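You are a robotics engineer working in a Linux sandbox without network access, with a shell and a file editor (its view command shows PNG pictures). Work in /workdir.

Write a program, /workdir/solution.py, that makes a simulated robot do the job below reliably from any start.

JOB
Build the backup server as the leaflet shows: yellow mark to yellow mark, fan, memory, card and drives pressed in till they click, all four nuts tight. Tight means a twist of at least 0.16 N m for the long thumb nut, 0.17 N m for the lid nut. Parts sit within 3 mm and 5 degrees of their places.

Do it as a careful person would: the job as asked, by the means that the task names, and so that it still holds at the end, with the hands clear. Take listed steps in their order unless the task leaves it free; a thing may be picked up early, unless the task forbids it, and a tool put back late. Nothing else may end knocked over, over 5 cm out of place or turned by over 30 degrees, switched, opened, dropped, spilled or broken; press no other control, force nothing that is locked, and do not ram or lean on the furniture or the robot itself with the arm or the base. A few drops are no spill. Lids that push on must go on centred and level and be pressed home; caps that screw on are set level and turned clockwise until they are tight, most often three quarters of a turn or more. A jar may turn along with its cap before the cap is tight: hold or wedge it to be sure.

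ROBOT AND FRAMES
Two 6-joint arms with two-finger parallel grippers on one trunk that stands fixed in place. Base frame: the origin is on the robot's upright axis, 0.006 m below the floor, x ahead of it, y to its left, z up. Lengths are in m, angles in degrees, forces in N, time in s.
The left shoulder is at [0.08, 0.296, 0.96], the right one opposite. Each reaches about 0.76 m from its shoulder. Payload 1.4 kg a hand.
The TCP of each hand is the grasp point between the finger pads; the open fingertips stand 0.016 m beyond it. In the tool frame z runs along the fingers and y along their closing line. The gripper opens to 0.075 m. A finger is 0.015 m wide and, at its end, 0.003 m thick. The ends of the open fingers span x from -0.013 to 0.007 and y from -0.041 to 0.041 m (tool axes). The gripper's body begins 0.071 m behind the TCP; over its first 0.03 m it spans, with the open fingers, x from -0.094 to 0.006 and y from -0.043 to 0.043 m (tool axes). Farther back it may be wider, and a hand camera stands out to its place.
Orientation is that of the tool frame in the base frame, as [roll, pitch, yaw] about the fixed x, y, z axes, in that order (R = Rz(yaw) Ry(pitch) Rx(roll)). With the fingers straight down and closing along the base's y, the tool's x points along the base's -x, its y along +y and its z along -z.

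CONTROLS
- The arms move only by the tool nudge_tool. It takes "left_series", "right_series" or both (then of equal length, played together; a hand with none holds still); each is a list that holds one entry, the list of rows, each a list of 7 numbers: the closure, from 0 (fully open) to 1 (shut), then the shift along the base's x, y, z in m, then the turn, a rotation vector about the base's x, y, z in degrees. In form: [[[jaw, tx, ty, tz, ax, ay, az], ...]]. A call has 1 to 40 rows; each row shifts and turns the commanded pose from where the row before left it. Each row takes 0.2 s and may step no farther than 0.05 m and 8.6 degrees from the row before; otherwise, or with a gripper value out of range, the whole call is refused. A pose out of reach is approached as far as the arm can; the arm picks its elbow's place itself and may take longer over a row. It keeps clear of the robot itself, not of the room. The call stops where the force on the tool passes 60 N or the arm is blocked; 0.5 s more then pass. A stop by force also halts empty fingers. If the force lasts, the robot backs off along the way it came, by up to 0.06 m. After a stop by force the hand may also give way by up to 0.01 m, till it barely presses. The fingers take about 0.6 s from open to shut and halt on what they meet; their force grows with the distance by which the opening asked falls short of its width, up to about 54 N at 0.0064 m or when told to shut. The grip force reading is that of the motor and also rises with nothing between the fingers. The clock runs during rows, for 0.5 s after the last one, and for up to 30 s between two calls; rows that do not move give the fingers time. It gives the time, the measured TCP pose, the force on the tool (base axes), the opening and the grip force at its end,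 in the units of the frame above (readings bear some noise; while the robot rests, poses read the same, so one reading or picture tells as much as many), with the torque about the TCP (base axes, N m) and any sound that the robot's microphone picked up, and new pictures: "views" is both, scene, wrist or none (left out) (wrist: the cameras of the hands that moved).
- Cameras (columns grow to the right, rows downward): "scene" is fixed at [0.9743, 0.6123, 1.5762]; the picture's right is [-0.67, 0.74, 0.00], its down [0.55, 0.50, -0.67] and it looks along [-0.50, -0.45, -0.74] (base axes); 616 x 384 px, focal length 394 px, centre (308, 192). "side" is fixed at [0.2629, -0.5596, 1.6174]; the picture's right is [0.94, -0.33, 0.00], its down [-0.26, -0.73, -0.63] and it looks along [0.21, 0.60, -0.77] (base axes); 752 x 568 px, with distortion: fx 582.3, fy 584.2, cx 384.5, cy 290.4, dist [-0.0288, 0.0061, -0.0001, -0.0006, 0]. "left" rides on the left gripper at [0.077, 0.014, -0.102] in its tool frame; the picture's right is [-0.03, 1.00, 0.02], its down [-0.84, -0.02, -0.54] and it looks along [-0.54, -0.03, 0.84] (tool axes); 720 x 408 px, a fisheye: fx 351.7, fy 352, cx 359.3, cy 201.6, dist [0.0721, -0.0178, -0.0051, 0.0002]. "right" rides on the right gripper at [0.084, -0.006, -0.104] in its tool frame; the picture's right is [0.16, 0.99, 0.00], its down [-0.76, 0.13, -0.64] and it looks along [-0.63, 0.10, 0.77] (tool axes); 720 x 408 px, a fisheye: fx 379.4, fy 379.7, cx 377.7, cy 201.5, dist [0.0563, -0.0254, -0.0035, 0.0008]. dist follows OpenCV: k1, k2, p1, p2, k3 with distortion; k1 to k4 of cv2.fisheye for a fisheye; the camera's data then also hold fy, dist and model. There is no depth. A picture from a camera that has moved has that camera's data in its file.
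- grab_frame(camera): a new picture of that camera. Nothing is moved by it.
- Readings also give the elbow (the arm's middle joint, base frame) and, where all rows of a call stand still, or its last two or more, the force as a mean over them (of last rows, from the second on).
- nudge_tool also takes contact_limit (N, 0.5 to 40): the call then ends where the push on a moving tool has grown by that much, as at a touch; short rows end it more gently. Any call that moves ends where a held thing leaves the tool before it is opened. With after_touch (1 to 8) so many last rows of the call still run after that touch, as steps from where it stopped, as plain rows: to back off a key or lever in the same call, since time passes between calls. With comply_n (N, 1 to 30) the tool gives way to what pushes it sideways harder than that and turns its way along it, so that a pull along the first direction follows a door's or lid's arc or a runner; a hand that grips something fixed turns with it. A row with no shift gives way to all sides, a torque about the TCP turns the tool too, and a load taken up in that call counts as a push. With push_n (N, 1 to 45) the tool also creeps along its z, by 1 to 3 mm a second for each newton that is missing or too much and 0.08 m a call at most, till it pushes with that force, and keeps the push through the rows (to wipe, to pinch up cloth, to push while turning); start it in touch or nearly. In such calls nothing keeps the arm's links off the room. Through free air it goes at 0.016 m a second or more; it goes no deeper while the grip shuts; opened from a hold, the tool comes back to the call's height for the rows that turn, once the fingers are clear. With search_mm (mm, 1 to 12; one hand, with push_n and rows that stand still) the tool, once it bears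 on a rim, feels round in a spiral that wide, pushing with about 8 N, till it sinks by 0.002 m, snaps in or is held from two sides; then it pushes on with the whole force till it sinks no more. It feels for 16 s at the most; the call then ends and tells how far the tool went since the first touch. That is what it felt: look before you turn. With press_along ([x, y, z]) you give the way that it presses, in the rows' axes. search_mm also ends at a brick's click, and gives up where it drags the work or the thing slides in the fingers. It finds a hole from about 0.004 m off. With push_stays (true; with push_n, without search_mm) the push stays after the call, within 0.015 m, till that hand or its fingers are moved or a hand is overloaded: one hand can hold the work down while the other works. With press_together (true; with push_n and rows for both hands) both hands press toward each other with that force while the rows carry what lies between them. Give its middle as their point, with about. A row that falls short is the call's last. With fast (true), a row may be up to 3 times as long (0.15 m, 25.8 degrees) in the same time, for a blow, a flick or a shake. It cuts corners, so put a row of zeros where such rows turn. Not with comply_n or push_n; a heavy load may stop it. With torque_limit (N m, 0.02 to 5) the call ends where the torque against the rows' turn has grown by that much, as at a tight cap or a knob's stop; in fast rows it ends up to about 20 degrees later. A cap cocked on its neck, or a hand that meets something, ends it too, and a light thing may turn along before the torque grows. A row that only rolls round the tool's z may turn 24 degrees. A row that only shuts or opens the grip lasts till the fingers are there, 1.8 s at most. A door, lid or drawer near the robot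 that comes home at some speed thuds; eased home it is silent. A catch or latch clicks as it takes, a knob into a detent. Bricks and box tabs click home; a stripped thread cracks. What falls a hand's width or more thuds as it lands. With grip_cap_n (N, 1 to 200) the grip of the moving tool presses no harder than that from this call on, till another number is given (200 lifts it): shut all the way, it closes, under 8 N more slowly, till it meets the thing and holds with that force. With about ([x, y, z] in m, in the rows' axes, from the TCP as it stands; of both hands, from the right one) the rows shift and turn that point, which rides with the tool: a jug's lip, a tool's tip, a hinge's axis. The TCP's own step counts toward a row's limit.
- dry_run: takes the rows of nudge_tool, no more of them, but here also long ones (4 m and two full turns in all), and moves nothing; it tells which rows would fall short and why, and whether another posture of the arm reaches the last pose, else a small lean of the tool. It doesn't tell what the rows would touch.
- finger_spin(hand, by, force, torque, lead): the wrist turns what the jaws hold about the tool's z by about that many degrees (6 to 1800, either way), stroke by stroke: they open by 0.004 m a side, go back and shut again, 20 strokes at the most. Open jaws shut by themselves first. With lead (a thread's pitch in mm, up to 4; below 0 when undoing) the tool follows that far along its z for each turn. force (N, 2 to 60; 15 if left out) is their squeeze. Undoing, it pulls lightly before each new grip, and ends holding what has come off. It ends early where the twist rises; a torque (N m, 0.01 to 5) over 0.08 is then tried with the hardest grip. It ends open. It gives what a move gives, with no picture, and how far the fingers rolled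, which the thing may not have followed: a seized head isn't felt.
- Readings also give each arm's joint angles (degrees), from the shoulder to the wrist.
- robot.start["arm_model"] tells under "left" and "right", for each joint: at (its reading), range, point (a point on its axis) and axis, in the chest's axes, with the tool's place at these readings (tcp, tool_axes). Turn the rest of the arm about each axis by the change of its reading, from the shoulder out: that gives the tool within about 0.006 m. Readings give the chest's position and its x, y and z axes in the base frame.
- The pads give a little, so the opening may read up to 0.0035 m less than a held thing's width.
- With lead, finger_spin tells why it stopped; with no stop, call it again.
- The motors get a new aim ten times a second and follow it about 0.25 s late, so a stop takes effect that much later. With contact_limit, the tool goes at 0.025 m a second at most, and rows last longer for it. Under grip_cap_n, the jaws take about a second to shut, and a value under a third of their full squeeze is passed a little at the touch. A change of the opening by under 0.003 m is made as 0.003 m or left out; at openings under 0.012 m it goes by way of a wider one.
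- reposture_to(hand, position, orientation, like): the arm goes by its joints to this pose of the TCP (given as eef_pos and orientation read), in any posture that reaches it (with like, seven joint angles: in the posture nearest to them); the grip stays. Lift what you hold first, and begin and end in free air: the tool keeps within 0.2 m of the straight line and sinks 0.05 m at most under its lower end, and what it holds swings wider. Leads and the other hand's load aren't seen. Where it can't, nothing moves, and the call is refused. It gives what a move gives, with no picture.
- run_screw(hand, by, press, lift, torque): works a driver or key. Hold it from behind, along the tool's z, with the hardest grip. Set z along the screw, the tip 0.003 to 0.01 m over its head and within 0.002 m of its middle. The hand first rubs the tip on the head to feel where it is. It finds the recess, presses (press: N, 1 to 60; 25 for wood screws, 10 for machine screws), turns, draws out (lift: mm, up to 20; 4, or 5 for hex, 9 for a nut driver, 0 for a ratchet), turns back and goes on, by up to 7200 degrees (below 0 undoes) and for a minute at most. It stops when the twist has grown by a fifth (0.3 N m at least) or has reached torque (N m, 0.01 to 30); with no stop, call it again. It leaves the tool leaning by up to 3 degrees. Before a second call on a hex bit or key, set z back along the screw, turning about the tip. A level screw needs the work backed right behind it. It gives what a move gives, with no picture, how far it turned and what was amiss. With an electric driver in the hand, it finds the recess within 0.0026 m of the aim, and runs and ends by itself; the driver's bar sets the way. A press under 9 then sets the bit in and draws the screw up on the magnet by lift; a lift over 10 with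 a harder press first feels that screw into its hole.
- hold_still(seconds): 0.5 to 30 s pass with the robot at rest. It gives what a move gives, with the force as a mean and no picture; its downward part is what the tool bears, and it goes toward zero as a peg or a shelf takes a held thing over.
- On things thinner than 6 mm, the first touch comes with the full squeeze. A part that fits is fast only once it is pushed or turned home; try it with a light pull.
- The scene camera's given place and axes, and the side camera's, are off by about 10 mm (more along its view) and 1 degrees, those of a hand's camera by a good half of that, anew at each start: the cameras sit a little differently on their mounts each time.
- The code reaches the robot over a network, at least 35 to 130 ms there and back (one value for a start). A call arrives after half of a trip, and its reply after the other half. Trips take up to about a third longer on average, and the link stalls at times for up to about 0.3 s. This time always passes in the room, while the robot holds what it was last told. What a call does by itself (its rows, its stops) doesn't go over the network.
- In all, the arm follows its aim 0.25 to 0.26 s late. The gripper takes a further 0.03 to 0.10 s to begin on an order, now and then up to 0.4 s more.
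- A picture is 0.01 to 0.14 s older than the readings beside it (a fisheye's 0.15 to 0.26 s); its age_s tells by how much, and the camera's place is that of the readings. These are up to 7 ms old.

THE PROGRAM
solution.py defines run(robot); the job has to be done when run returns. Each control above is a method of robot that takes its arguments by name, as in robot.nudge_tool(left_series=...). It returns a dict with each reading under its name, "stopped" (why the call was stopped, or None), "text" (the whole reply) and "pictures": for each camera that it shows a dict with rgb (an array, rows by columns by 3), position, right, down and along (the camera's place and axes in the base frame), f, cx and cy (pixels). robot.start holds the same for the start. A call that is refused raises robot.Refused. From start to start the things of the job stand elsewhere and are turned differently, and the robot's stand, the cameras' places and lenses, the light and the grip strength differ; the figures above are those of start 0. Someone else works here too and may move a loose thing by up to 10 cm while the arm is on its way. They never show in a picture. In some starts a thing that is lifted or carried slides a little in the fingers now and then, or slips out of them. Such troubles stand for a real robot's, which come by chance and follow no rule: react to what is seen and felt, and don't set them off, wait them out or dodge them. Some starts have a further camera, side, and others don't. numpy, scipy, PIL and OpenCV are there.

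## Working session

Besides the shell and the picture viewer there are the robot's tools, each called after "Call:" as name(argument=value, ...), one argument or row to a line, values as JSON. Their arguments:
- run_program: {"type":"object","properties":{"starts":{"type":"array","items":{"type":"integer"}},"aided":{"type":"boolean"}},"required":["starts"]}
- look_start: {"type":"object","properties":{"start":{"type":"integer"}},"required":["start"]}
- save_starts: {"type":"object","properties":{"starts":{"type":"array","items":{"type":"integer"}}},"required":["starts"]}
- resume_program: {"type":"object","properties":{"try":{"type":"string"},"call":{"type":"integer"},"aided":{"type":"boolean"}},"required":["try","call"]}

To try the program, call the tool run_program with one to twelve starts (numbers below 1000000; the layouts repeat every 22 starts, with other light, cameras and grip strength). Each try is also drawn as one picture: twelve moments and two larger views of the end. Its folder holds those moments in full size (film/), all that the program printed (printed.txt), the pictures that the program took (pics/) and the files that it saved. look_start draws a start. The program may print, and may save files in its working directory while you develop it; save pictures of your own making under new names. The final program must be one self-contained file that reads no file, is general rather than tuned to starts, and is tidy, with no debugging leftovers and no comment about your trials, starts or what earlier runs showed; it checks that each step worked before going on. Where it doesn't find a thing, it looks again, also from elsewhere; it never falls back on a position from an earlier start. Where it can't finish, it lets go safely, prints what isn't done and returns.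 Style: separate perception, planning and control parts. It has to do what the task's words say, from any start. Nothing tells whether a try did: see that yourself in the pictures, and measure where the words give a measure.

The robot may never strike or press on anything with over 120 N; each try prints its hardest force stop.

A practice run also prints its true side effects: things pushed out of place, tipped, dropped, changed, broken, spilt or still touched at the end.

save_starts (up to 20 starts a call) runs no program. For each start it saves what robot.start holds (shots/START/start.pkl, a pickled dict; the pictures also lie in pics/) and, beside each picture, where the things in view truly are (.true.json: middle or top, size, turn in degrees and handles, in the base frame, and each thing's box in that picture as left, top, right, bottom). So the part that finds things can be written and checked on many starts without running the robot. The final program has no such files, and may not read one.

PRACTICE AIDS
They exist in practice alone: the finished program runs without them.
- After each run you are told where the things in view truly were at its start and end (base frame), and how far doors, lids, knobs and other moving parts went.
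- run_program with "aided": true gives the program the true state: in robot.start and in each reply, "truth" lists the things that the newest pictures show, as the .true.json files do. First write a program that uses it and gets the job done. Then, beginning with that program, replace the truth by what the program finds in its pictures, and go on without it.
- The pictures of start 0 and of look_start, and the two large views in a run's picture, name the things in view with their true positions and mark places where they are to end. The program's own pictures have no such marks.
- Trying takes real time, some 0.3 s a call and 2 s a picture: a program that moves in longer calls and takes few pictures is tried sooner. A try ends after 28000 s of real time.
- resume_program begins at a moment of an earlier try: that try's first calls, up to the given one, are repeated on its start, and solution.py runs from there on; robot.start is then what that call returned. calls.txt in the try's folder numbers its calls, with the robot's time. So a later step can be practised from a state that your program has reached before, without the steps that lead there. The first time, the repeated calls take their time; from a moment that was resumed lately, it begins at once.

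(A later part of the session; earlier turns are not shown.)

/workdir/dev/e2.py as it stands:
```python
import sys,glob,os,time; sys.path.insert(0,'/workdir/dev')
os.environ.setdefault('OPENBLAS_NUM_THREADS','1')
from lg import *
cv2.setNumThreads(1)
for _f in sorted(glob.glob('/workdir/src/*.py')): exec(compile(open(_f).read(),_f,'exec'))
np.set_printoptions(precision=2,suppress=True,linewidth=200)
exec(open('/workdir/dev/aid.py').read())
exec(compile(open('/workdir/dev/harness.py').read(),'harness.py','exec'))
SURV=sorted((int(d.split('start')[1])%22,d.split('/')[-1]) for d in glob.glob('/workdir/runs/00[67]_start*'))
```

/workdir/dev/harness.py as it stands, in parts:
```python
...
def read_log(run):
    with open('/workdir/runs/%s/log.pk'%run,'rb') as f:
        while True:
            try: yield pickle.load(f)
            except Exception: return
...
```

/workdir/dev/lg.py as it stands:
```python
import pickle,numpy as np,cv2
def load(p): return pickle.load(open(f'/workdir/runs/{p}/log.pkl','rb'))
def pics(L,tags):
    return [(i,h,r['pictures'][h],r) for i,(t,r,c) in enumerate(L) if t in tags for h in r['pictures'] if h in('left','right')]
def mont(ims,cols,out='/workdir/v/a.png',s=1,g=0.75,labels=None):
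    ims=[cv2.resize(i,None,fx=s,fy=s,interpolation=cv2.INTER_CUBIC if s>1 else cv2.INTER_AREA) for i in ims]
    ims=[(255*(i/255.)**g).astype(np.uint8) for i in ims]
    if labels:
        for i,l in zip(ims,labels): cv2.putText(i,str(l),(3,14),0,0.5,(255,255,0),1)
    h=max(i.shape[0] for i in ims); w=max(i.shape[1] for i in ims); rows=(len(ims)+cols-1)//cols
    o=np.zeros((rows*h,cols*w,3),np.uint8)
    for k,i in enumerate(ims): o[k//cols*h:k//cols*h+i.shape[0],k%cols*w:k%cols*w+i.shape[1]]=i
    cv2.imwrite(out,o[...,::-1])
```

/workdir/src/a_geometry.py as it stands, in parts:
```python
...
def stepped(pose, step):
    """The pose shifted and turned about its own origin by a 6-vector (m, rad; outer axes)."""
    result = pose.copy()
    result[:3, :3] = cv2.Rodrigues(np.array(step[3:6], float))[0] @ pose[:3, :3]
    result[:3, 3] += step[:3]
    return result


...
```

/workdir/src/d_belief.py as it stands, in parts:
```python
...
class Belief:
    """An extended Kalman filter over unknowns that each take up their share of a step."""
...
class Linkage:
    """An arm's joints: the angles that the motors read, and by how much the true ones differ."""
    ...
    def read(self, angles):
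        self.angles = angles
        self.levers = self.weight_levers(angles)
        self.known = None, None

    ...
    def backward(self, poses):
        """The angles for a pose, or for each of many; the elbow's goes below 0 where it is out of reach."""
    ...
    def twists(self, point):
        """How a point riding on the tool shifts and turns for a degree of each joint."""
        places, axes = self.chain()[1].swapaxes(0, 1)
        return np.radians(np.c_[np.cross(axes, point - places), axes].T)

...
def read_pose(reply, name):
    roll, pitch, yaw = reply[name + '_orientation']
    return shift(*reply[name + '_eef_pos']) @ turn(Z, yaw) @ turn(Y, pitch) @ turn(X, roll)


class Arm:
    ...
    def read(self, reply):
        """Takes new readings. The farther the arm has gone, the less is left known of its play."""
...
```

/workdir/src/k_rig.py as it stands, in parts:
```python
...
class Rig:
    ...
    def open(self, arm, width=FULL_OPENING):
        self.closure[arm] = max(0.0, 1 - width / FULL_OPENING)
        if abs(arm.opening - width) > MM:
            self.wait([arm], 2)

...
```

```bash
cd /workdir; grep -E "^plan|rub |>> (ready|in|push|released)|heard|SKIP|vantage|stop" runs/011_start37/say.txt | sed 's/  */ /g; s/\[ /[/g' | cut -c1-170
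```

```text
plan processor cost 1.0 right slant 0.0 0.0
 vantage az 166 el 27 d 0.33
 >> ready #64 est [0.5 0.4 7.9 0.1 0.1 0.1] true [0.1 0.3 8.3 0. 1. ] F [-2.3 -1.7 0.5] w 34.6
 rub [0 0 0] tilt 0 legs 1 z 9.4/-5.0 at [0.4 0. 0. ] lag 1.5 #68
 >> released #74 est [-1.4 0.2 0.5 0.6 2.7 0. ] true [-2. 0.5 1. 0. 3. ] F [-0.1 -0.1 0.1] w 59.6
plan heat sink cost 0.7 right slant 0.0 0.0
 vantage az -160 el 35 d 0.58
 >> ready #94 est [0.4 0.1 21.7 -0.2 0.2 -0. ] true [1.1 0.3 23.1 0. 1. ] F [1. -0.6 -0.1] w 53.1
 rub [0 0 0] tilt 0 legs 0 z 8.0/10.2 at [-0.1 0.3 0. ] lag 1.5 #103
 rub [1. 1. 0.5] tilt 0 legs 9 z 7.2/10.2 at [1.4 -1.1 -1. ] lag 3.8 #126
 rub [-1.2 0.5 -0.7] tilt 0 legs 1 z 7.8/10.2 at [-0.4 0.2 -0.3] lag 2.5 #140
 rub [0.3 -1.5 0. ] tilt 0 legs 1 z 10.0/10.2 at [-0.3 -0.2 0.1] lag 1.9 #150
 rub [0 0 0] tilt 0 legs 0 z 8.6/10.2 at [0.2 0.2 -0.1] lag 1.5 #161
 >> in #165 est [-0.1 -0.7 1.4 0.1 -0.1 0.1] true [-0. -0.7 2.2 0. 0. ] F [1.5 0.1 1.9] w 53.1
 >> released #170 est [-0.7 -0.7 0.2 -0.2 2.1 0. ] true [-0. -0.7 1.1 0. 2. ] F [0.3 0.2 -1. ] w 61.0
plan long thumb nut cost 0.2 right slant 0.0 0.0
 vantage az -162 el 32 d 0.61
 >> ready #189 est [0.2 -0.6 18.4 -0. -0. 0.2] true [1.2 0.3 22.5 117. 0. ] F [-0.6 -1.4 1.4] w 15.5
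 rub [0 0 0] tilt 0 legs 0 z 5.9/8.4 at [0.1 0.5 -0. ] lag 1.5 #197
 rub [1. 1. 0.5] tilt 0 legs 13 z 6.4/8.4 at [-1.3 0.8 0.5] lag 4.4 #222
 rub [-1.2 0.5 -0.7] tilt 0 legs 0 z 7.7/8.4 at [-0.3 0.6 -0.7] lag 1.5 #232
 rub [0.3 -1.5 0. ] tilt 0 legs 25 z 8.8/8.4 at [1.7 4.2 -0. ] lag 2.0 #266
 rub [0 0 0] tilt 0 legs 0 z 8.4/8.4 at [0.3 0.3 0. ] lag 1.5 #276
 >> in #280 est [-0.5 -0.3 2.5 0.1 0.1 0.1] true [0.2 0.4 5.8 117. 0. ] F [2.8 1.4 2.8] w 15.5
 >> released #444 est [-0.1 0. -0.4 -0.1 0.8 -0.2] true [0.2 0.4 0.5 92. 0. ] F [0.6 1. -0.4] w 59.8
plan processor fan cost 1.7 right slant 10.0 10.0
 vantage az 166 el 27 d 0.33
 >> ready #467 est [0.6 0.1 10.9 0.1 -0.4 0. ] true [1.1 0.3 12.6 0. 1. ] F [-1.3 -0.7 -1.1] w 47.0
 rub [0 0 0] tilt 0 legs 25 z 4.8/2.0 at [2.1 3.3 1.5] lag 1.8 #500
 rub [1. 1. 0.5] tilt 0 legs 25 z 4.4/2.0 at [1.4 7.8 2.1] lag 4.4 #535
 rub [-1.2 0.5 -0.7] tilt 0 legs 8 z 1.9/2.0 at [-1.3 1. -0.7] lag 3.4 #551
 rub [0.3 -1.5 0. ] tilt 0 legs 5 z 1.7/2.0 at [-0.5 0.6 -0.3] lag 2.3 #566
 rub [0 0 0] tilt 0 legs 3 z 1.2/2.0 at [-0.9 0.5 -0.6] lag 1.5 #578
 >> in #581 est [-0.2 0.1 1.1 0.3 -0.3 -0.6] true [0.1 0.3 2.1 -1. 0. ] F [-0.4 -0.7 3.2] w 47.0
 >> push 8 #582 est [-0. 0.6 0.3 0.3 -0.3 -0.7] true [0.1 0.3 2.1 -1. 0. ] F [0.5 -0.1 8.4] w 47.0
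 >> push 15 #583 est [-0.2 0.4 -0.8 0.3 -0.2 -0.6] true [0.1 0.3 1.1 -1. 0. ] F [-1.8 -1.4 15.6] w 47.0
 >> push 25 #584 est [-0.3 0.4 -1.9 0.4 -0.2 -0.7] true [0.1 1.4 1.1 -1. 1. ] F [-3. -2.4 23.3] w 47.0
 #585 nudge_tool None | heard: snap
 >> push 35 #585 est [0.6 -1.5 -7.6 -0.2 -0.5 -0.8] true [0.1 0.3 0. -1. 0. ] F [-5.7 -5.6 31.5] w 47.0
 >> push 45 #586 est [0.4 -1.5 -9.1 -0.5 -0.7 -0.7] true [0.1 0.3 0. -1. 0. ] F [-10.3 -9.5 42.7] w 47.0
 >> released #597 est [-0.2 0.7 -0.1 3.1 -0.7 -1.4] true [0.1 0.3 1.1 -1. 1. ] F [-0.3 0.3 -2.1] w 59.9
plan memory module cost 0.8 right slant 0.0 0.0
 vantage az -154 el 34 d 0.60
 >> ready #623 est [-0.1 0.8 12.9 0.2 -0.1 -0.2] true [3.3 2.1 18.1 0. 3. ] F [0.8 1.6 -0.4] w 5.4
 rub [0 0 0] tilt 0 legs 1 z 4.2/4.4 at [0.2 1.6 0.7] lag 2.1 #633
 rub [1. 1. 0.5] tilt 0 legs 8 z 4.2/4.4 at [2.2 2.6 1. ] lag 1.7 #651
 rub [-1.2 0.5 -0.7] tilt 0 legs 11 z 3.0/4.4 at [-0. -1.7 0.5] lag 3.7 #672
 rub [0.3 -1.5 0. ] tilt 0 legs 0 z 2.4/4.4 at [-1.6 -2.3 0. ] lag 1.5 #682
 rub [1. -1. 0.8] tilt 2.5 legs 11 z 4.0/4.4 at [1. -1.2 1.9] lag 1.9 #704
 rub [-1. -1. -0.8] tilt -2.5 legs 21 z 4.1/4.4 at [1.2 -0.9 -0.3] lag 7.7 #741
 rub [0 0 0] tilt 0 legs 4 z 3.7/4.4 at [0.7 -1.3 0.6] lag 1.9 #754
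 >> in #757 est [0.9 -0.4 3.6 0.6 0. 0.9] true [3.2 0.7 7.6 1. 4. ] F [-2.6 -2.5 -0.7] w 5.4
 >> push 8 #758 est [1.7 -0.2 2.1 0.8 -0.4 0.9] true [3.2 0.7 7.6 1. 5. ] F [-1.9 -2.1 6.3] w 5.4
 >> push 15 #759 est [1.3 -0.3 1. 0.9 -0.4 0.6] true [2.1 -0.3 7.6 1. 5. ] F [-2.6 -1.3 12.4] w 5.4
 >> push 25 #760 est [0.6 -0.8 -1.5 1.1 -0.8 0.1] true [1.1 -0.2 5.5 0. 5. ] F [-9.7 -5.9 21.9] w 5.4
 >> push 35 #761 est [1.1 -1. -4.3 0.6 -1.5 -0.1] true [1.1 -0.2 5.5 0. 5. ] F [-9.2 -4.1 31.6] w 5.4
 >> push 45 #762 est [2.4 -0.9 -9.4 0.7 -3.7 -0.4] true [1.1 -0.2 5.5 0. 5. ] F [-13.6 -5.4 40.2] w 5.6
 >> released #775 est [-0.4 0.4 5.5 9. -3.2 0.5] true [-0.1 -2.3 6.6 0. 10. ] F [1.8 2. 0.2] w 59.9
plan network card cost 1.2 right slant 10.0 10.0
 vantage az -174 el 52 d 0.27
 >> ready #794 est [-0.5 -0.2 13.1 0.4 -0. 0.1] true [-0.1 1.1 14.4 0. 1. ] F [-1.3 0.5 0.2] w 10.6
 rub [0 0 0] tilt 0 legs 16 z 3.7/4.4 at [1.3 3.4 -1. ] lag 7.5 #817
 rub [1. 1. 0.5] tilt 0 legs 17 z 1.7/4.4 at [0.5 7. 4.1] lag 3.8 #846
 rub [-1.2 0.5 -0.7] tilt 0 legs 25 z 9.5/4.4 at [-0.5 1.8 1.6] lag 3.2 #885
 rub [0.3 -1.5 0. ] tilt 0 legs 25 z 8.5/4.4 at [-0.9 1.1 2.9] lag 5.1 #919
 rub [1. -1. 0.8] tilt 2.5 legs 17 z 1.9/4.4 at [2.7 5.3 3.4] lag 8.0 #947
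 rub [-1. -1. -0.8] tilt -2.5 legs 25 z 8.8/4.4 at [-1.3 1.6 1.2] lag 5.3 #981
 rub [0 0 0] tilt 0 legs 25 z 5.7/4.4 at [1.9 4.8 2.3] lag 6.3 #1017
 rub [0 0 0] tilt 0 legs 11 z 2.6/4.4 at [1.1 3.8 1.2] lag 5.3 #1037
 >> in #1040 est [-4.6 3.6 -0.1 0.6 0.7 0.7] true [-4.1 3.5 0.8 1. 1. ] F [3.2 3.7 1.6] w 10.6
 >> push 8 #1041 est [-4.3 4. -0.8 0.8 0.9 0.6] true [-3.1 3.4 0.8 1. 1. ] F [6.1 6.7 8.3] w 10.6
 >> push 15 #1042 est [-5.2 3.2 -1.9 0.6 1.2 0.7] true [-3.1 3.4 0.8 1. 1. ] F [1.6 2.4 12.3] w 10.6
 >> push 25 #1043 est [-6.1 2.4 -3.3 0.3 1.7 1. ] true [-3. 4.4 0.8 1. 2. ] F [-1.7 -3.8 20.4] w 10.6
 >> push 35 #1044 est [-5.4 1.4 -7.4 -0. 1.5 1.1] true [-3. 4.4 0.8 1. 2. ] F [-6.2 -7.4 30.7] w 10.6
 #1045 nudge_tool stopped in row 7 (right hand): the force on the tool passed its limit at 60 N (the readings are from after the stop); the commanded pose is now the meas
 >> push 45 #1045 est [-19.7 19.2 -9.4 2.7 3.9 1.3] true [-16.9 19.9 -4.5 1. 4. ] F [3.6 2.7 2.3] w 10.6
 >> released #1050 est [0. 0. -0. 0. 0. -0.] true [-46. 25.6 -30.7 -6. 77. ] F [-0.5 -1.1 -1.5] w 60.5
plan backup drive cost 1.3 right slant 8.0 0.0
 vantage az 168 el 31 d 0.34
 >> ready #1077 est [-1.1 -0.3 40.8 -0.1 0. -0.1] true [-0.8 0.5 43.4 0. 1. ] F [3. 0.4 -1.8] w 8.3
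 rub [0 0 0] tilt 0 legs 6 z 22.6/24.3 at [0.2 -1.2 -0.3] lag 5.6 #1090
 rub [1. 1. 0.5] tilt 0 legs 5 z 22.3/24.3 at [-0.7 1.7 0.2] lag 4.6 #1107
 rub [-1.2 0.5 -0.7] tilt 0 legs 8 z 21.4/24.3 at [-1.2 1.3 -0.2] lag 3.7 #1128
 rub [0.3 -1.5 0. ] tilt 0 legs 1 z 19.7/24.3 at [-0.3 -0.7 -0.2] lag 1.9 #1142
 rub [1. -1. 0.8] tilt 2.5 legs 8 z 21.0/24.3 at [-0.1 1.1 -0.5] lag 3.5 #1163
 rub [-1. -1. -0.8] tilt -2.5 legs 0 z 24.2/24.3 at [-0.4 -0. -0.7] lag 1.5 #1176
 rub [0 0 0] tilt 0 legs 9 z 22.8/24.3 at [1.1 -1.2 -1. ] lag 3.7 #1197
 >> in #1201 est [0.5 0.4 21.7 0.2 0.2 -0.5] true [0.3 0.4 23.5 0. 0. ] F [-1.6 -0.3 0.6] w 8.3
 #1202 nudge_tool None | heard: snap
 >> push 8 #1202 est [0.5 0.3 4.5 0.1 0.2 -0.4] true [0.3 0.4 5.7 0. 0. ] F [0.7 1.2 2.4] w 8.3
 >> push 15 #1203 est [0.1 0.2 3.3 0.1 0.2 -0.4] true [0.3 0.4 5.7 0. 0. ] F [2.8 0.4 14.1] w 8.3
 >> push 25 #1204 est [0.3 0.4 2.4 0.1 0.2 -0.4] true [0.3 0.4 5.7 0. 0. ] F [2.4 0.3 22.5] w 8.3
 >> push 35 #1205 est [0.6 -1.3 -1. -0.3 0.2 -0.3] true [0.3 0.4 5.7 0. 0. ] F [-1.2 -1.4 30.3] w 8.3
 >> push 45 #1206 est [1.6 -3.7 -4. -1. 0. -0.2] true [0.3 0.4 5.7 0. 0. ] F [-7.9 -4. 41.2] w 8.3
 >> released #1216 est [0.1 -0.1 4.7 0.1 -0.1 0.3] true [0.3 0.4 5.7 0. 0. ] F [1.1 1. 0.2] w 59.8
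plan server lid cost 1.2 left slant 10.0 10.0
 vantage az -49 el 39 d 0.34
 >> ready #1241 est [0.4 -0.1 24. 0.3 -0.2 -0.3] true [0.1 1. 24.8 -180. 1. ] F [-2.5 2.5 -4. ] w 13.1
 rub [0 0 0] tilt 0 legs 0 z 2.1/3.0 at [0.3 -1.1 0.1] lag 1.5 #1247
 rub [1. 1. 0.5] tilt 0 legs 5 z 2.1/3.0 at [0.8 0.7 0.6] lag 4.5 #1265
 rub [-1.2 0.5 -0.7] tilt 0 legs 12 z 2.0/3.0 at [-0.6 -0.5 -0.8] lag 5.7 #1290
 rub [0.3 -1.5 0. ] tilt 0 legs 0 z 2.9/3.0 at [-1.4 -2.4 0. ] lag 1.5 #1298
 rub [0 0 0] tilt 0 legs 0 z 2.3/3.0 at [-1.7 -2. -0.4] lag 1.5 #1309
 >> in #1312 est [1.1 -1.6 1. -0.1 -0.4 -0.1] true [1. -0.1 0.7 -180. 0. ] F [2.8 -2.4 0.3] w 13.1
 >> released #1317 est [0.7 -1.2 0.7 -0.2 -0.4 -0.2] true [1. -0.1 0.7 -180. 0. ] F [-1.3 1.4 -0.6] w 60.5
plan lid nut cost 3.1 right slant 13.0 10.0
SKIP lid nut empty
```

```bash
cd /workdir; for s in 37 30; do grep -E -A1 "stroke|crack" runs/011_start$s/say.txt | grep -v "^--" | sed 's/  */ /g; s/\[ /[/g; s/deg //' | cut -c1-190 | paste - - | head -13; done
```

```text
 stroke 0 176 z 45.1 lag [-0.7 -0.7 -0.5 -0.4 -0.5] T [0.07 0.09 0.1 0.08 0.08] xy [1.3 1.3 1.6 0.4 1.3]	 true [0.2 0.4 5.8 -59. 0. ] tool yaw 101
 stroke 1 232 z 47.8 lag [-0.9 -0.7 -1. -0.8 -0.8 -0.9] T [0.03 0.11 0.06 0.1 0.1 0.07] xy [0.4 1.5 0.6 1.7 1.2 0.8]	 true [0.2 0.4 4.7 71. 0. ] tool yaw 102
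 stroke 2 232 z 47.3 lag [-0.5 -0.5 -0.8 -0.6 -0.8 -0.5] T [0.09 0.09 0.08 0.1 0.1 0.08] xy [0.4 1.1 2. 1.6 1.4 1. ]	 true [0.2 0.4 4.7 -159. 0. ] tool yaw 101
 stroke 3 232 z 47.3 lag [-0.7 -0.8 -0.8 -0.9 -0.5 -0.3] T [0.09 0.08 0.11 0.08 0.07 0.08] xy [0.3 0.4 1.7 0.7 2. 1.6]	 true [0.2 0.4 3.7 -29. 0. ] tool yaw 101
 stroke 4 232 z 47.2 lag [-0.5 -0.9 -1. -0.9 -0.9 -0.7] T [0.08 0.08 0.08 0.08 0.1 0.12] xy [0.5 0.6 0.8 0.5 0.9 1.3]	 true [0.2 0.4 3.7 102. 0. ] tool yaw 102
 stroke 5 232 z 46.2 lag [-0.6 -0.7 -0.7 -0.5 -0.7 -0.7] T [0.1 0.08 0.03 0.09 0.05 0.1 ] xy [0.3 1.3 2.1 1.5 1. 0.7]	 true [0.2 0.4 2.6 -129. 0. ] tool yaw 102
 stroke 6 232 z 45.0 lag [-0.3 -0.5 -0.5 -0.8 -0.6 -0.5] T [0.05 0.13 0.08 0.06 0.08 0.11] xy [0.3 0.9 0.5 0.4 1.1 0.8]	 true [0.2 0.4 2.6 -1. 0. ] tool yaw 102
 stroke 7 232 z 43.9 lag [-0.7 -0.7 -0.5 -0.8 -0.9 -0.8] T [0.09 0.06 0.09 0.08 0.09 0.07] xy [0.7 1.1 1.4 1.3 1.3 1.2]	 true [0.2 0.4 1.6 129. 0. ] tool yaw 102
 stroke 8 232 z 43.3 lag [-0.3 -0.5 -0.4 -0.9 -0.7 -0.7] T [0.07 0.08 0.13 0.11 0.06 0.12] xy [0.3 0.6 1.2 0.6 0.6 0.8]	 true [0.2 0.4 1.6 -102. 0. ] tool yaw 103
 stroke 9 232 z 44.1 lag [-0.9 -0.8 -0.8 -0.7 -0.5 -0.5] T [0.09 0.08 0.07 0.07 0.02 0.09] xy [0.9 0.4 0.5 0.6 1.5 1.1]	 true [0.2 0.4 0.5 28. 0. ] tool yaw 103
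 stroke 10 232 z 42.0 lag [-0.5 -0.4 -0.7 -0.6 -0.7 -1.1] T [0.15 0.11 0.13 0.08 0.1 0.16] xy [0.8 1. 0.8 0.6 1.2 0.8]	 true [0.2 0.4 0.5 159. 0. ] tool yaw 103
 stroke 11 232 z 42.5 lag [-1.7 -2.8 -2.5 -2.2 -2.2 -2.7] T [0.09 0.34 0.27 0.27 0.19 0.38] xy [0.5 1.1 2.3 3. 1.8 1.4]	 true [0.2 0.4 0.5 92. 0. ] tool yaw 105
 stroke 0 40 z 50.4 lag [-0.3] T [0.07] xy [1.7]	 true [0.1 -0.1 5.9 -142. 0. ] tool yaw -85
 stroke 1 56 z 52.2 lag [-0.7 -1. ] T [0.07 0.09] xy [1.6 1.6]	 true [0.1 -0.1 5. 164. 0. ] tool yaw -76
 stroke 2 56 z 49.9 lag [-0.6 -0.7] T [0.1 0.06] xy [0.4 1.1]	 true [0.1 -0.1 5. 108. 0. ] tool yaw -77
 stroke 3 56 z 51.3 lag [-0.6 -0.9] T [0.09 0.08] xy [1.9 1.7]	 true [0.1 -0.1 5. 53. 0. ] tool yaw -76
 stroke 4 56 z 48.8 lag [-0.3 -0.4] T [0.1 0.07] xy [0.8 0.7]	 true [0.1 -0.1 5. -2. 0. ] tool yaw -76
 stroke 5 56 z 53.3 lag [-0.7 -0.8] T [0.08 0.07] xy [1.3 1.4]	 true [0.1 -0.1 5. -57. 0. ] tool yaw -75
 stroke 6 64 z 49.4 lag [-0.6 -0.8] T [0.06 0.04] xy [1.6 2.1]	 true [0.1 -0.1 5. -120. 0. ] tool yaw -83
 stroke 7 56 z 50.0 lag [-0.7 -0.9] T [0.06 0.1 ] xy [1.4 1.5]	 true [0.1 -0.1 5. -174. 0. ] tool yaw -74
 stroke 8 64 z 49.4 lag [-0.4 -0.2] T [0.08 0.02] xy [1. 1.6]	 true [0.1 -0.1 5. 124. 0. ] tool yaw -82
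 stroke 9 64 z 50.6 lag [-1. -0.8] T [0.07 0.11] xy [1.4 1.7]	 true [0.1 -0.1 4. 61. 0. ] tool yaw -82
 stroke 10 64 z 47.5 lag [-0.8 -0.4] T [0.08 0.06] xy [0.8 1.1]	 true [0.1 -0.1 4. -2. 0. ] tool yaw -82
 stroke 11 64 z 47.1 lag [-0.7 -0.8] T [0.11 0.05] xy [0.9 1.2]	 true [0.1 -0.1 4. -63. 0. ] tool yaw -82
```

```bash
cd /workdir; for s in 30 33; do echo S$s; grep -E "^plan|rub |>> (ready|in|released)|heard|SKIP|vantage" runs/011_start$s/say.txt | sed 's/  */ /g; s/\[ /[/g; s/ F \[.*//; s/rub \[.*\] tilt/t/; s/ lag .*//; s/nudge_tool None//; s/cost.*//' | awk '/^plan/{printf "\n"} {printf "%s;",$0}'; done
```

```text
S30
 #29  | heard: thud, thud, thud, thud; #30  | heard: thud;
plan processor ; vantage az -8 el 26 d 0.33; >> ready #64 est [-2.6 1.2 6.6 0.1 0.3 -0. ] true [-3.2 1.1 5.7 0. 1. ]; t 0 legs 1 z 10.0/-5.0 at [0.6 0.5 0.1]; >> released #74 est [2.7 -3.5 2.2 -0.2 -0.1 0.5] true [2.8 -3.5 1.8 0. 0. ];
plan heat sink ; vantage az 32 el 28 d 0.33; >> ready #99 est [0.6 -0.8 24.3 -0.2 0.1 0.2] true [0.8 -0.7 22.9 -180. 1. ]; t 0 legs 0 z 11.2/11.6 at [-0.3 -0.1 0. ]; t 0 legs 4 z 11.5/11.6 at [0.7 -0.6 1.1]; t 0 legs 4 z 9.7/11.6 at [0.1 -0.9 0. ]; t 0 legs 17 z 11.5/11.6 at [-0.6 2. 1.3]; t 0 legs 10 z 10.8/11.6 at [0.3 2.2 -0.1]; >> in #187 est [0.5 -0.7 2.3 -0.6 0. -0.2] true [0.8 -0.7 1.7 -180. 1. ]; >> released #192 est [-0.7 0.6 2.3 -2.5 -2.4 -0.2] true [-1.2 1.2 1.7 -180. 4. ];
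plan long thumb nut ; vantage az 31 el 28 d 0.33; >> ready #219 est [0. -0.6 18.9 0.2 0.2 0.1] true [0.1 -0.1 17.5 -98. 1. ]; t 0 legs 25 z 15.4/9.4 at [3. 5.9 0. ]; t 0 legs 25 z 12.3/9.4 at [0.3 7.4 0.5]; t 0 legs 25 z 12.6/9.4 at [2.7 5.8 -0.7]; t 0 legs 11 z 7.3/9.4 at [1.7 -0.5 0. ]; t 0 legs 25 z 13.9/9.4 at [2.2 5.8 0. ]; t 0 legs 9 z 8.0/9.4 at [2.3 -2.1 -0. ]; >> in #414 est [-0. -0.6 6.3 0.1 -0.2 -0.2] true [0.1 -0.1 5.9 -102. 0. ]; >> released #533 est [0. 0.7 2.5 -0.6 -0.3 0.3] true [0.1 -0.1 4. -64. 0. ];
plan processor fan ; vantage az 13 el 39 d 0.33; >> ready #559 est [-0.8 1.2 8.8 0.2 0.3 0. ] true [-0.3 1.2 8.1 -90. 2. ]; t 0 legs 25 z 7.2/2.3 at [3.9 6. 1.6]; t 0 legs 25 z 6.1/2.3 at [3.7 3.8 2. ]; t 0 legs 25 z 3.3/2.3 at [-1. 2.1 0.9]; t 0 legs 25 z 7.1/2.3 at [4.7 0.7 1.4]; t 0 legs 25 z 4.2/2.3 at [-0.8 1.2 1.1]; t 0 legs 25 z 6.6/2.3 at [3.2 4.3 2.3]; >> in #766 est [3.7 -2.4 6.3 -1.1 0. 0.7] true [4.6 -1.5 6.1 -90. 1. ]; >> released #784 est [4.2 -2. 5.7 -4.3 -0.8 -1. ] true [4.6 -1.5 6.1 -91. 3. ];
plan memory module ; vantage az 12 el 38 d 0.33; >> ready #809 est [-1. -1. 14.8 -0.1 0.2 0.1] true [-0.4 -1. 14.9 0. 1. ]; t 0 legs 25 z 14.4/5.0 at [4.3 6.7 1.6]; t 0 legs 25 z 8.5/5.0 at [0.4 2.7 2. ]; t 0 legs 25 z 13.9/5.0 at [1.5 7.5 0.8]; t 0 legs 4 z 3.8/5.0 at [5.3 2.6 0.3]; t 2.5 legs 25 z 9.3/5.0 at [0.7 2. 3.1]; t -2.5 legs 25 z 14.3/5.0 at [1.9 4.8 0.6]; t 0 legs 25 z 9.9/5.0 at [-0.3 1.7 1.9]; t 0 legs 16 z 3.9/5.0 at [4.9 -0.7 -0.8]; >> in #1082 est [-0.4 -5.6 -0.1 -0.5 -0.6 -0.4] true [-1.2 -4.9 0.5 0. 0. ]; >> released #1098 est [-0. 0. 0. 0. 0. 0.] true [-0.1 20.2 -13. -2. 109. ];
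plan network card ; vantage az -7 el 39 d 0.33; >> ready #1124 est [1. 1.5 13.7 0.1 -0. 0. ] true [0.7 1.1 13.5 0. 0. ]; t 0 legs 25 z 8.9/4.9 at [-0.1 2.2 2. ]; t 0 legs 11 z 1.6/4.9 at [-0.3 5.2 1.6]; t 0 legs 25 z 10.9/4.9 at [0.2 4.4 1.1]; t 0 legs 25 z 7.7/4.9 at [-0.9 7.4 2.9]; t 2.5 legs 17 z 3.7/4.9 at [0.4 7. 2.9]; t -2.5 legs 25 z 10.8/4.9 at [0.5 6.3 1.6]; t 0 legs 25 z 9.2/4.9 at [-0.6 2.7 1.6]; t 0 legs 23 z 3.7/4.9 at [5.3 4.7 -0. ]; >> in #1384 est [5.4 -6.2 -0.2 -1.1 -1.4 -0.2] true [5.6 -3.7 0. -1. 2. ]; >> released #1400 est [0. -0. -0. 0. 0. -0.] true [-21.6 12.4 -23.1 -175. 107. ];
plan backup drive ; vantage az 12 el 56 d 0.25; >> ready #1426 est [-1.5 0.1 43.1 0.2 0.4 -0.2] true [-0.9 -0.7 40.9 179. 0. ]; t 0 legs 5 z 26.5/27.2 at [-0.1 0.4 0.1]; t 0 legs 6 z 26.0/27.2 at [0.1 -0.9 -0.6]; t 0 legs 25 z 41.9/27.2 at [2.9 4.7 0.8]; t 0 legs 25 z 37.8/27.2 at [2.9 3.7 2.4]; t 2.5 legs 16 z 23.9/27.2 at [0.5 -1.6 -0.1]; t -2.5 legs 0 z 25.6/27.2 at [-0.8 -1.6 -0.5]; t 0 legs 0 z 26.2/27.2 at [-0.9 0. -0.2]; >> in #1596 est [-0.9 0.2 14.1 1.3 0.9 -0.1] true [0. -0.7 13. -180. 2. ]; #1599  | heard: snap; >> released #1615 est [-1.1 -0.1 5. -0.2 1. 0.2] true [0. -0.7 5.3 -180. 0. ];
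plan server lid ; vantage az 155 el 37 d 0.35; >> ready #1641 est [-0.3 0. 22.6 0. 0.1 -0.1] true [-0. 1. 21.1 -1. 0. ]; t 0 legs 7 z 2.5/3.0 at [0.9 -0.9 0.7]; t 0 legs 0 z 1.9/3.0 at [1. 1.1 0.6]; t 0 legs 25 z 14.8/3.0 at [1.1 1.3 -0. ]; t 0 legs 11 z 2.9/3.0 at [-0.9 -2. 3.7]; t 0 legs 25 z 15.1/3.0 at [1.6 1.9 0.4]; t 0 legs 25 z 15.0/3.0 at [0.3 1.2 1. ]; >> in #1805 est [-1. 1.1 15.1 -1. 1.2 0.3] true [-1.9 -0.1 13.4 -1. 1. ]; >> released #1810 est [0.9 0.2 12.7 -1. 1.1 -0.1] true [-0.9 -1. 13.4 -1. 1. ];SKIP lid nut no plan;S33

plan processor ; vantage az -168 el 26 d 0.27; >> ready #62 est [0.9 -0.9 7. 0.1 -0.1 0.4] true [2.9 -0.1 16.7 1. 86. ]; t 0 legs 1 z 9.3/-5.0 at [2. 1.6 -0.1]; >> released #72 est [-0. 0. 0. 0. 0. -0.] true [0.2 2.6 -0.2 -164. 180. ];
plan heat sink ; vantage az -159 el 40 d 0.33; >> ready #98 est [-0.6 -1.6 23.9 0.4 -0.1 0.5] true [-0. -1.7 24.2 0. 1. ]; t 0 legs 4 z 9.0/10.2 at [-0.5 2. 0.1]; t 0 legs 12 z 9.9/10.2 at [0.4 3.4 -1. ]; t 0 legs 8 z 8.6/10.2 at [-1.4 1.7 -0.4]; t 0 legs 5 z 10.0/10.2 at [0.6 -0.5 -1. ]; t 0 legs 8 z 9.8/10.2 at [-0.8 1.7 0.7]; >> in #191 est [-0. 0.1 7.1 0.1 0.2 0.6] true [0.6 0.5 7.4 0. 0. ]; >> released #195 est [0.1 0.1 0.4 -0.4 -0.3 0.5] true [0.6 0.5 -0. 0. 0. ];
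plan long thumb nut ; vantage az -179 el 40 d 0.33; >> ready #220 est [0.2 -0.4 18.7 0.1 -0. 0.2] true [0.6 0.5 19.4 -126. 1. ]; t 0 legs 0 z 5.0/8.4 at [0.5 0.3 -0. ]; t 0 legs 2 z 6.1/8.4 at [-0. 1.9 0.5]; t 0 legs 25 z 13.3/8.4 at [2.1 2.4 -0.7]; t 0 legs 10 z 8.2/8.4 at [-1.1 3. 0. ]; t 0 legs 0 z 5.8/8.4 at [0.4 0.2 -0. ]; >> in #313 est [0.1 -0.4 3.9 0.1 0.1 0.2] true [-0.5 0.3 4.7 -129. 0. ]; >> released #470 est [0.1 -0.3 -1.4 0.2 0.3 0. ] true [0.8 -0.1 -0.6 172. 0. ];
plan processor fan ; vantage az -158 el 27 d 0.33; >> ready #494 est [-0.4 -1.2 9.5 0.1 -0.5 0.4] true [-0. -2.1 10.5 91. 1. ]; t 0 legs 25 z 7.4/2.0 at [3.5 4.5 1.3]; t 0 legs 3 z 1.0/2.0 at [0.5 0.7 0.1]; t 0 legs 18 z 1.7/2.0 at [0.6 -0. -0.4]; t 0 legs 1 z 1.0/2.0 at [-0.4 -0. 0.4]; t 0 legs 25 z 7.4/2.0 at [2.6 4.7 2.3]; t 0 legs 25 z 3.9/2.0 at [-1.2 0.5 1.4]; >> in #661 est [1.8 0.1 1.8 0.6 0.3 -0.4] true [0.6 0.5 2.1 90. 1. ]; #666  | heard: snap; >> released #678 est [0.9 -0.1 -0.3 1.8 0.3 -2.4] true [0.6 0.5 -0. 90. 1. ];
plan memory module ; vantage az -159 el 28 d 0.32; >> ready #703 est [0.7 -0.4 15.3 0. -0.4 0.1] true [6.1 0.6 13.9 0. 1. ]; t 0 legs 25 z 11.1/4.3 at [-0.3 5.3 2.4]; t 0 legs 16 z 3.6/4.3 at [6.4 -9. -1.3]; t 0 legs 25 z 8.8/4.3 at [-0.5 5.1 2.5]; t 0 legs 25 z 11.2/4.3 at [3.5 3.3 1.3]; t 2.5 legs 7 z 3.8/4.3 at [3.8 -2.1 1.7]; t -2.5 legs 25 z 10.0/4.3 at [-0.4 1.9 1. ]; t 0 legs 15 z 2.8/4.3 at [4.6 4.6 -0.9]; >> in #923 est [-6.3 6.1 3.1 1.3 1.1 -0.3] true [-4.6 6. 2.3 0. 2. ]; >> released #939 est [0. 0. 0. 0. 0. 0.] true [2.2 32. -16.7 0. 78. ];
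plan network card ; vantage az 161 el 39 d 0.27; >> ready #966 est [1.8 -1.2 10.5 -0.4 -0.6 -0. ] true [2.6 -0.1 11.2 -1. 0. ]; t 0 legs 25 z 9.8/4.3 at [-0.9 4. 2.2]; t 0 legs 23 z 1.2/4.3 at [2.1 7. 0.7]; t 0 legs 4 z 1.8/4.3 at [0.9 3.9 -0. ]; t 0 legs 2 z 4.3/4.3 at [-0.1 -6.2 -0.8]; t 2.5 legs 25 z 10.0/4.3 at [3.8 3.6 3.3]; t -2.5 legs 9 z 4.0/4.3 at [-0.8 -6.7 -2.3]; t 0 legs 25 z 8.0/4.3 at [-0.1 2.2 2. ]; t 0 legs 16 z 1.9/4.3 at [3.6 4.1 -1.1]; >> in #1187 est [-4.3 2. -0.7 -0.1 1. -0.3] true [-3.1 2.1 -0.3 0. 2. ]; >> released #1198 est [0. 0. -0. 0. 0. 0.] true [-47.5 13.2 -28.8 0. 83. ];
plan backup drive ;
```

```bash
cd /workdir/dev; cat > fr.py <<'E'
from e2 import *
def joint_log(run,h='right'):
    L=Linkage(Belief(),1 if h=='left' else -1); out=[]; cmd=None
    for n,(name,kw,r) in enumerate(read_log(run)):
        p=read_pose(r,h); rows=kw.get(h+'_series',[[]])[0]; path=[]
        if cmd is None: cmd=p.copy()
        for row in rows: cmd=stepped(cmd,np.r_[row[1:4],np.radians(row[4:])]); path.append(L.backward(cmd))
        bad=(h+' hand out of reach' in r['text']) or bool(r.get('stopped')) or 'push_n' in kw
        if bad: cmd=p.copy()
        q=L.backward(p); L.read(q); tau=np.degrees(L.twists(p[:3,3])).T@np.r_[r[h+'_ft_force'],r[h+'_wrist_torque']]
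        out.append(dict(n=n,q=q,c=L.backward(cmd),tau=tau,bad=bad,p=p,cmd=cmd.copy(),path=path,t=r['t'],F=np.array(r[h+'_ft_force']),jr=r[h+'_joint angles']))
    return out
if __name__=='__main__':
  for s in (30,33,37): pickle.dump(joint_log('011_start%d'%s),open('/tmp/j%d.pk'%s,'wb'))
E
python fr.py; python - <<'E'
import pickle,numpy as np
np.set_printoptions(precision=2,suppress=True,linewidth=220,floatmode='fixed')
J=pickle.load(open('/tmp/j30.pk','rb'))
e0=J[219]['c']-J[219]['q']
for n in range(214,240):
    a,b=J[n-1],J[n]; print(n,'dc',b['c']-a['c'],'dq',b['q']-a['q'],'e',b['c']-b['q']-e0)
E
```

```text
214 dc [0.00 0.00 0.00 0.00 0.00 0.00] dq [ 0.22  0.05 -0.20  0.06  0.02  0.11] e [-0.22  1.28 -1.78  1.03 -0.37 -0.87]
215 dc [0.00 0.00 0.00 0.00 0.00 0.00] dq [0.00 0.00 0.00 0.00 0.00 0.00] e [-0.22  1.28 -1.78  1.03 -0.37 -0.87]
216 dc [ 0.51  1.46  0.65 -1.52  0.10 -0.17] dq [ 0.47  1.99 -0.46 -0.71  0.02 -0.52] e [-0.18  0.75 -0.68  0.23 -0.29 -0.51]
217 dc [ 0.03 -0.44  0.99 -0.75  0.15  0.39] dq [-0.08 -0.16  0.90 -0.84  0.02  0.12] e [-0.07  0.46 -0.58  0.31 -0.16 -0.24]
218 dc [ 0.10 -0.27  0.08  0.09  0.14  0.28] dq [ 0.03  0.15 -0.41  0.37 -0.02  0.03] e [-0.00  0.05 -0.09  0.04  0.00 -0.00]
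219 dc [0.00 0.00 0.00 0.00 0.00 0.00] dq [-0.00  0.05 -0.09  0.04  0.00 -0.00] e [0.00 0.00 0.00 0.00 0.00 0.00]
220 dc [ 0.07 -0.63  0.62 -0.26  0.04  0.21] dq [ 0.26 -0.56  0.87 -0.32  0.31  0.66] e [-0.19 -0.07 -0.24  0.07 -0.27 -0.45]
221 dc [-0.19 -0.07 -0.23  0.06 -0.25 -0.44] dq [-0.10 -0.12 -0.06 -0.04 -0.05 -0.30] e [-0.29 -0.02 -0.41  0.16 -0.47 -0.59]
222 dc [-0.10  0.26  0.39 -0.66 -0.18 -0.13] dq [-0.18 -0.08  0.28 -0.31 -0.07 -0.08] e [-0.21  0.33 -0.30 -0.19 -0.58 -0.65]
223 dc [ 0.28 -0.02  0.18 -0.15  0.02  0.29] dq [ 0.23  0.15 -0.10 -0.20 -0.17  0.13] e [-0.16  0.15 -0.02 -0.14 -0.39 -0.49]
224 dc [-0.51 -0.12  0.46 -0.33  0.01 -0.50] dq [-0.29 -0.17  0.62 -0.45 -0.00 -0.19] e [-0.38  0.20 -0.17 -0.02 -0.38 -0.81]
225 dc [ 0.14  0.39 -0.45  0.06  0.02  0.15] dq [ 0.03  0.02 -0.02 -0.10  0.02  0.03] e [-0.27  0.57 -0.60  0.14 -0.38 -0.69]
226 dc [ 0.34  0.20 -0.36  0.16  0.01  0.34] dq [ 0.18 -0.03 -0.12  0.06  0.02  0.08] e [-0.12  0.80 -0.84  0.24 -0.40 -0.43]
227 dc [-0.37 -1.01  1.75 -0.72  0.00 -0.36] dq [-0.18 -0.58  1.53 -0.54  0.01 -0.08] e [-0.31  0.37 -0.62  0.06 -0.40 -0.72]
228 dc [ 0.06 -0.06  0.53 -0.45  0.03  0.07] dq [ 0.05 -0.12  0.57 -0.55  0.02  0.04] e [-0.29  0.43 -0.66  0.15 -0.40 -0.70]
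229 dc [ 0.04  0.04  0.27 -0.31  0.01  0.04] dq [-0.02  0.14  0.05 -0.21 -0.10 -0.02] e [-0.23  0.33 -0.43  0.05 -0.29 -0.63]
230 dc [ 0.02  0.18 -0.01 -0.16  0.01  0.03] dq [ 0.05 -0.08  0.18 -0.19  0.02  0.05] e [-0.26  0.59 -0.62  0.08 -0.31 -0.65]
231 dc [-0.03  1.37 -2.61  1.22  0.00 -0.03] dq [-0.01  0.65 -1.70  0.34  0.06 -0.02] e [-0.28  1.31 -1.54  0.96 -0.36 -0.67]
232 dc [ 0.13 -1.01  1.48 -0.45  0.03  0.14] dq [ 0.16  0.09  0.01  0.20 -0.07  0.06] e [-0.30  0.21 -0.06  0.31 -0.26 -0.58]
233 dc [-0.48  0.43 -0.63  0.20  0.00 -0.48] dq [-0.29 -0.03  0.08 -0.03  0.10 -0.29] e [-0.49  0.68 -0.77  0.54 -0.36 -0.77]
234 dc [ 0.82 -0.44  0.84 -0.39  0.02  0.82] dq [ 0.31 -0.09  0.64 -0.16 -0.09  0.32] e [ 0.02  0.32 -0.57  0.31 -0.25 -0.26]
235 dc [-0.20  0.39 -0.25 -0.13  0.01 -0.20] dq [ 0.01 -0.06  0.19 -0.32  0.04  0.00] e [-0.19  0.77 -1.02  0.50 -0.28 -0.46]
236 dc [-0.68 -0.21  0.47 -0.25 -0.01 -0.67] dq [-0.41 -0.29  1.01 -0.83  0.02 -0.51] e [-0.46  0.86 -1.56  1.07 -0.31 -0.62]
237 dc [ 0.24  0.35 -0.21 -0.13  0.02  0.25] dq [ 0.08  0.02 -0.08  0.07  0.00  0.08] e [-0.30  1.18 -1.69  0.87 -0.29 -0.46]
238 dc [ 0.52  1.16 -2.27  1.10  0.01  0.52] dq [ 0.22  0.87 -2.19  0.91 -0.01  0.21] e [ 0.00  1.47 -1.78  1.07 -0.27 -0.15]
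239 dc [-0.38 -2.01  3.36 -1.31  0.01 -0.38] dq [-0.18 -0.89  2.17 -0.85  0.11 -0.07] e [-0.21  0.35 -0.60  0.61 -0.37 -0.46]
```

```bash
cd /workdir/dev; python -c "import matplotlib; print(matplotlib.__version__)"; cat > pl.py <<'E'
import numpy as np,cv2
C=[(200,0,0),(0,140,0),(0,0,220),(200,120,0),(150,0,150),(0,150,150)]
def plot(series,w=420,h=260,title='',lines=True,xl=None,yl=None):
    im=np.full((h,w,3),255,np.uint8); A=np.vstack([np.c_[x,y] for x,y in series]); lo,hi=A.min(0),A.max(0)
    if xl: lo[0],hi[0]=xl
    if yl: lo[1],hi[1]=yl
    P=lambda x,y:np.c_[30+(np.asarray(x)-lo[0])/(hi[0]-lo[0]+1e-9)*(w-40),h-18-(np.asarray(y)-lo[1])/(hi[1]-lo[1]+1e-9)*(h-34)].round().astype(np.int32)
    for k in(0,1):
        st=10**np.floor(np.log10((hi[k]-lo[k])/3+1e-12)); st*=5 if (hi[k]-lo[k])/st>18 else 2 if (hi[k]-lo[k])/st>8 else 1
        for v in np.arange(np.ceil(lo[k]/st)*st,hi[k],st):
            p=P([v,v],[lo[1],hi[1]]) if k==0 else P([lo[0],hi[0]],[v,v]); cv2.line(im,tuple(p[0]),tuple(p[1]),(225,225,225))
            cv2.putText(im,'%g'%round(v,6),(p[0,0]-8,h-4) if k==0 else (0,p[0,1]+3),0,.33,(0,0,0))
    for (x,y),c in zip(series,C*9):
        p=P(x,y)
        if lines: cv2.polylines(im,[p],False,c,1,cv2.LINE_AA)
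        for u in p: cv2.circle(im,tuple(u),1,c,-1)
    cv2.putText(im,title,(35,12),0,.45,(0,0,0)); return im
E
rm -f ../v/a.png; python - <<'E'
from pl import *; from lg import *
J=pickle.load(open('/tmp/j30.pk','rb'))
ims=[]
for j in range(6):
    S=[]
    for a,b in((224,249),(563,588),(813,838)):
        c=np.array([x['c'][j] for x in J[a:b]]); q=np.array([x['q'][j] for x in J[a:b]]); S.append((c-c.mean(),q-q.mean()))
    ims.append(plot(S,520,400,'q vs c J%d'%(j+1)))
mont(ims,3,g=1)
E
```

```text
Traceback (most recent call last):
  File "<string>", line 1, in <module>
    import matplotlib; print(matplotlib.__version__)
    ^^^^^^^^^^^^^^^^^
ModuleNotFoundError: No module named 'matplotlib'
```

View /workdir/v/a.png

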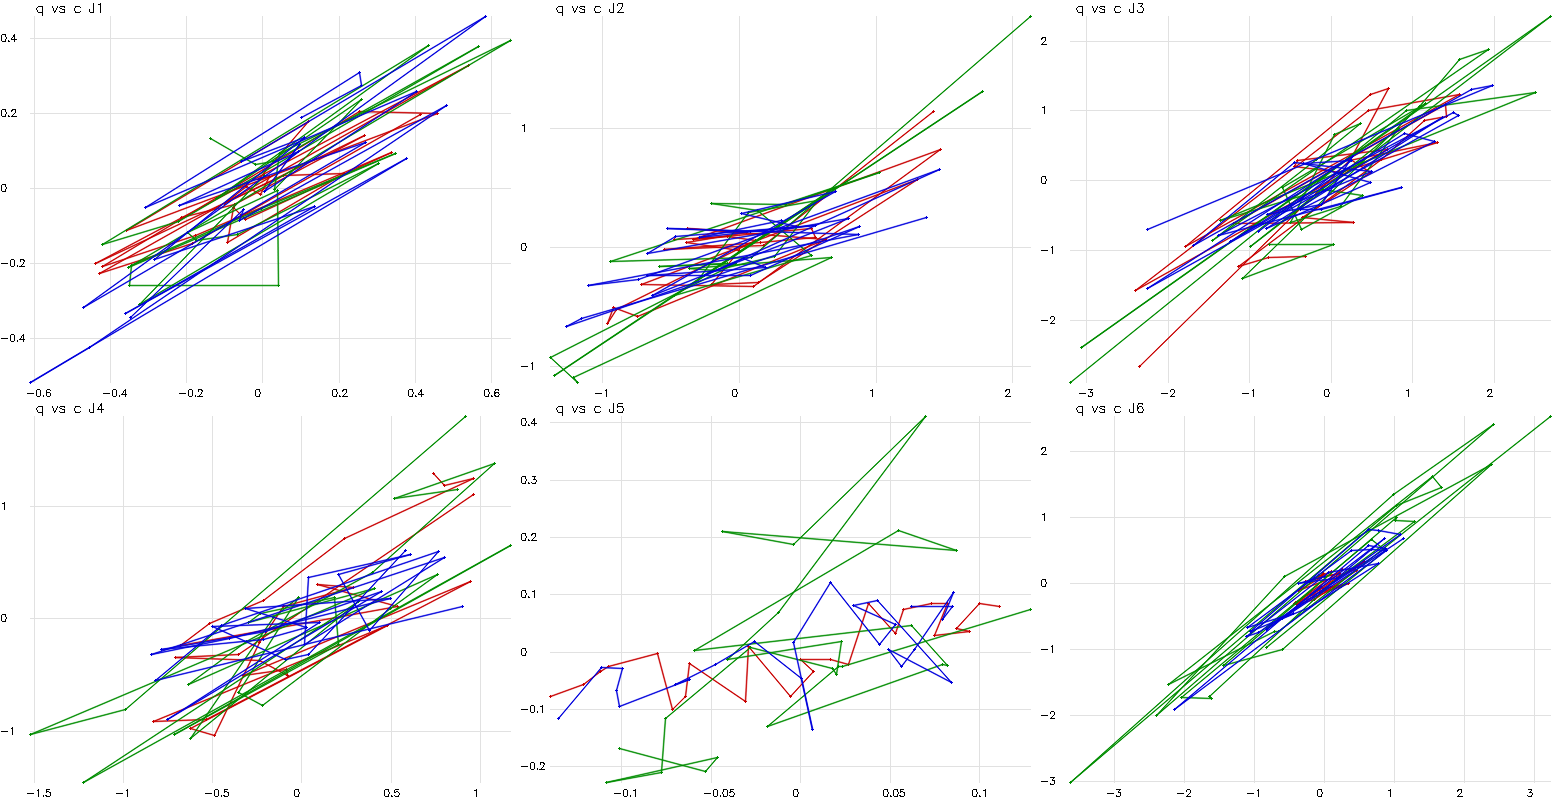

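```bash
cd /workdir/dev; python - <<'E'
from e2 import *
np.set_printoptions(precision=3)
for s in (30,37):
    J=pickle.load(open('/tmp/j%d.pk'%s,'rb'))
    q=np.array([x['q'] for x in J]); jr=np.array([x['jr'] for x in J])
    if s==30:
        for n in range(214,224): print(n,q[n].round(2),jr[n])
    A=jr[:,[0,1,3,4,5,6]]
    for j in range(6):
        c=np.polyfit(A[:,j],q[:,j],1); r=q[:,j]-np.polyval(c,A[:,j]); print(j,c,'res %.3f diff %.3f'%(r.std(),np.diff(r).std()/2**.5))
E
```

```text
214 [ 53.14  55.71  40.48  83.45   0.7  -77.07] [ 53.1  55.7   0.   54.3  69.7  90.7 -77.1]
215 [ 53.14  55.71  40.48  83.45   0.7  -77.07] [ 53.1  55.7   0.   54.3  69.7  90.7 -77.1]
216 [ 53.6   57.7   40.02  82.74   0.72 -77.59] [ 53.6  57.7   0.   53.8  69.   90.7 -77.6]
217 [ 53.52  57.54  40.92  81.91   0.74 -77.47] [ 53.6  57.7   0.   54.4  68.3  90.8 -77.5]
218 [ 53.56  57.69  40.51  82.27   0.72 -77.44] [ 53.6  57.7   0.   54.2  68.6  90.8 -77.5]
219 [ 53.55  57.73  40.42  82.31   0.72 -77.44] [ 53.6  57.7   0.   54.2  68.6  90.8 -77.5]
220 [ 53.82  57.17  41.29  81.99   1.03 -76.78] [ 53.8  57.1   0.   55.1  68.1  91.  -76.8]
221 [ 53.72  57.05  41.22  81.95   0.97 -77.08] [ 53.7  57.    0.   55.2  68.   90.9 -77.1]
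222 [ 53.54  56.97  41.5   81.64   0.9  -77.16] [ 53.6  57.    0.   55.1  67.9  90.9 -77.2]
223 [ 53.78  57.12  41.4   81.44   0.73 -77.03] [ 53.8  57.1   0.   55.2  67.7  90.8 -77. ]
0 [1.    0.008] res 0.032 diff 0.032
1 [ 1.001 -0.03 ] res 0.058 diff 0.054
2 [  1.    -13.766] res 0.096 diff 0.092
3 [ 1.    13.729] res 0.074 diff 0.070
4 [  1.    -89.984] res 0.040 diff 0.036
5 [ 1. -0.] res 0.043 diff 0.041
0 [ 1.    -0.014] res 0.038 diff 0.031
1 [0.999 0.043] res 0.048 diff 0.045
2 [  1.   -13.74] res 0.077 diff 0.071
3 [ 1.    13.778] res 0.067 diff 0.062
4 [  1.001 -90.11 ] res 0.042 diff 0.038
5 [1.    0.001] res 0.043 diff 0.040
```

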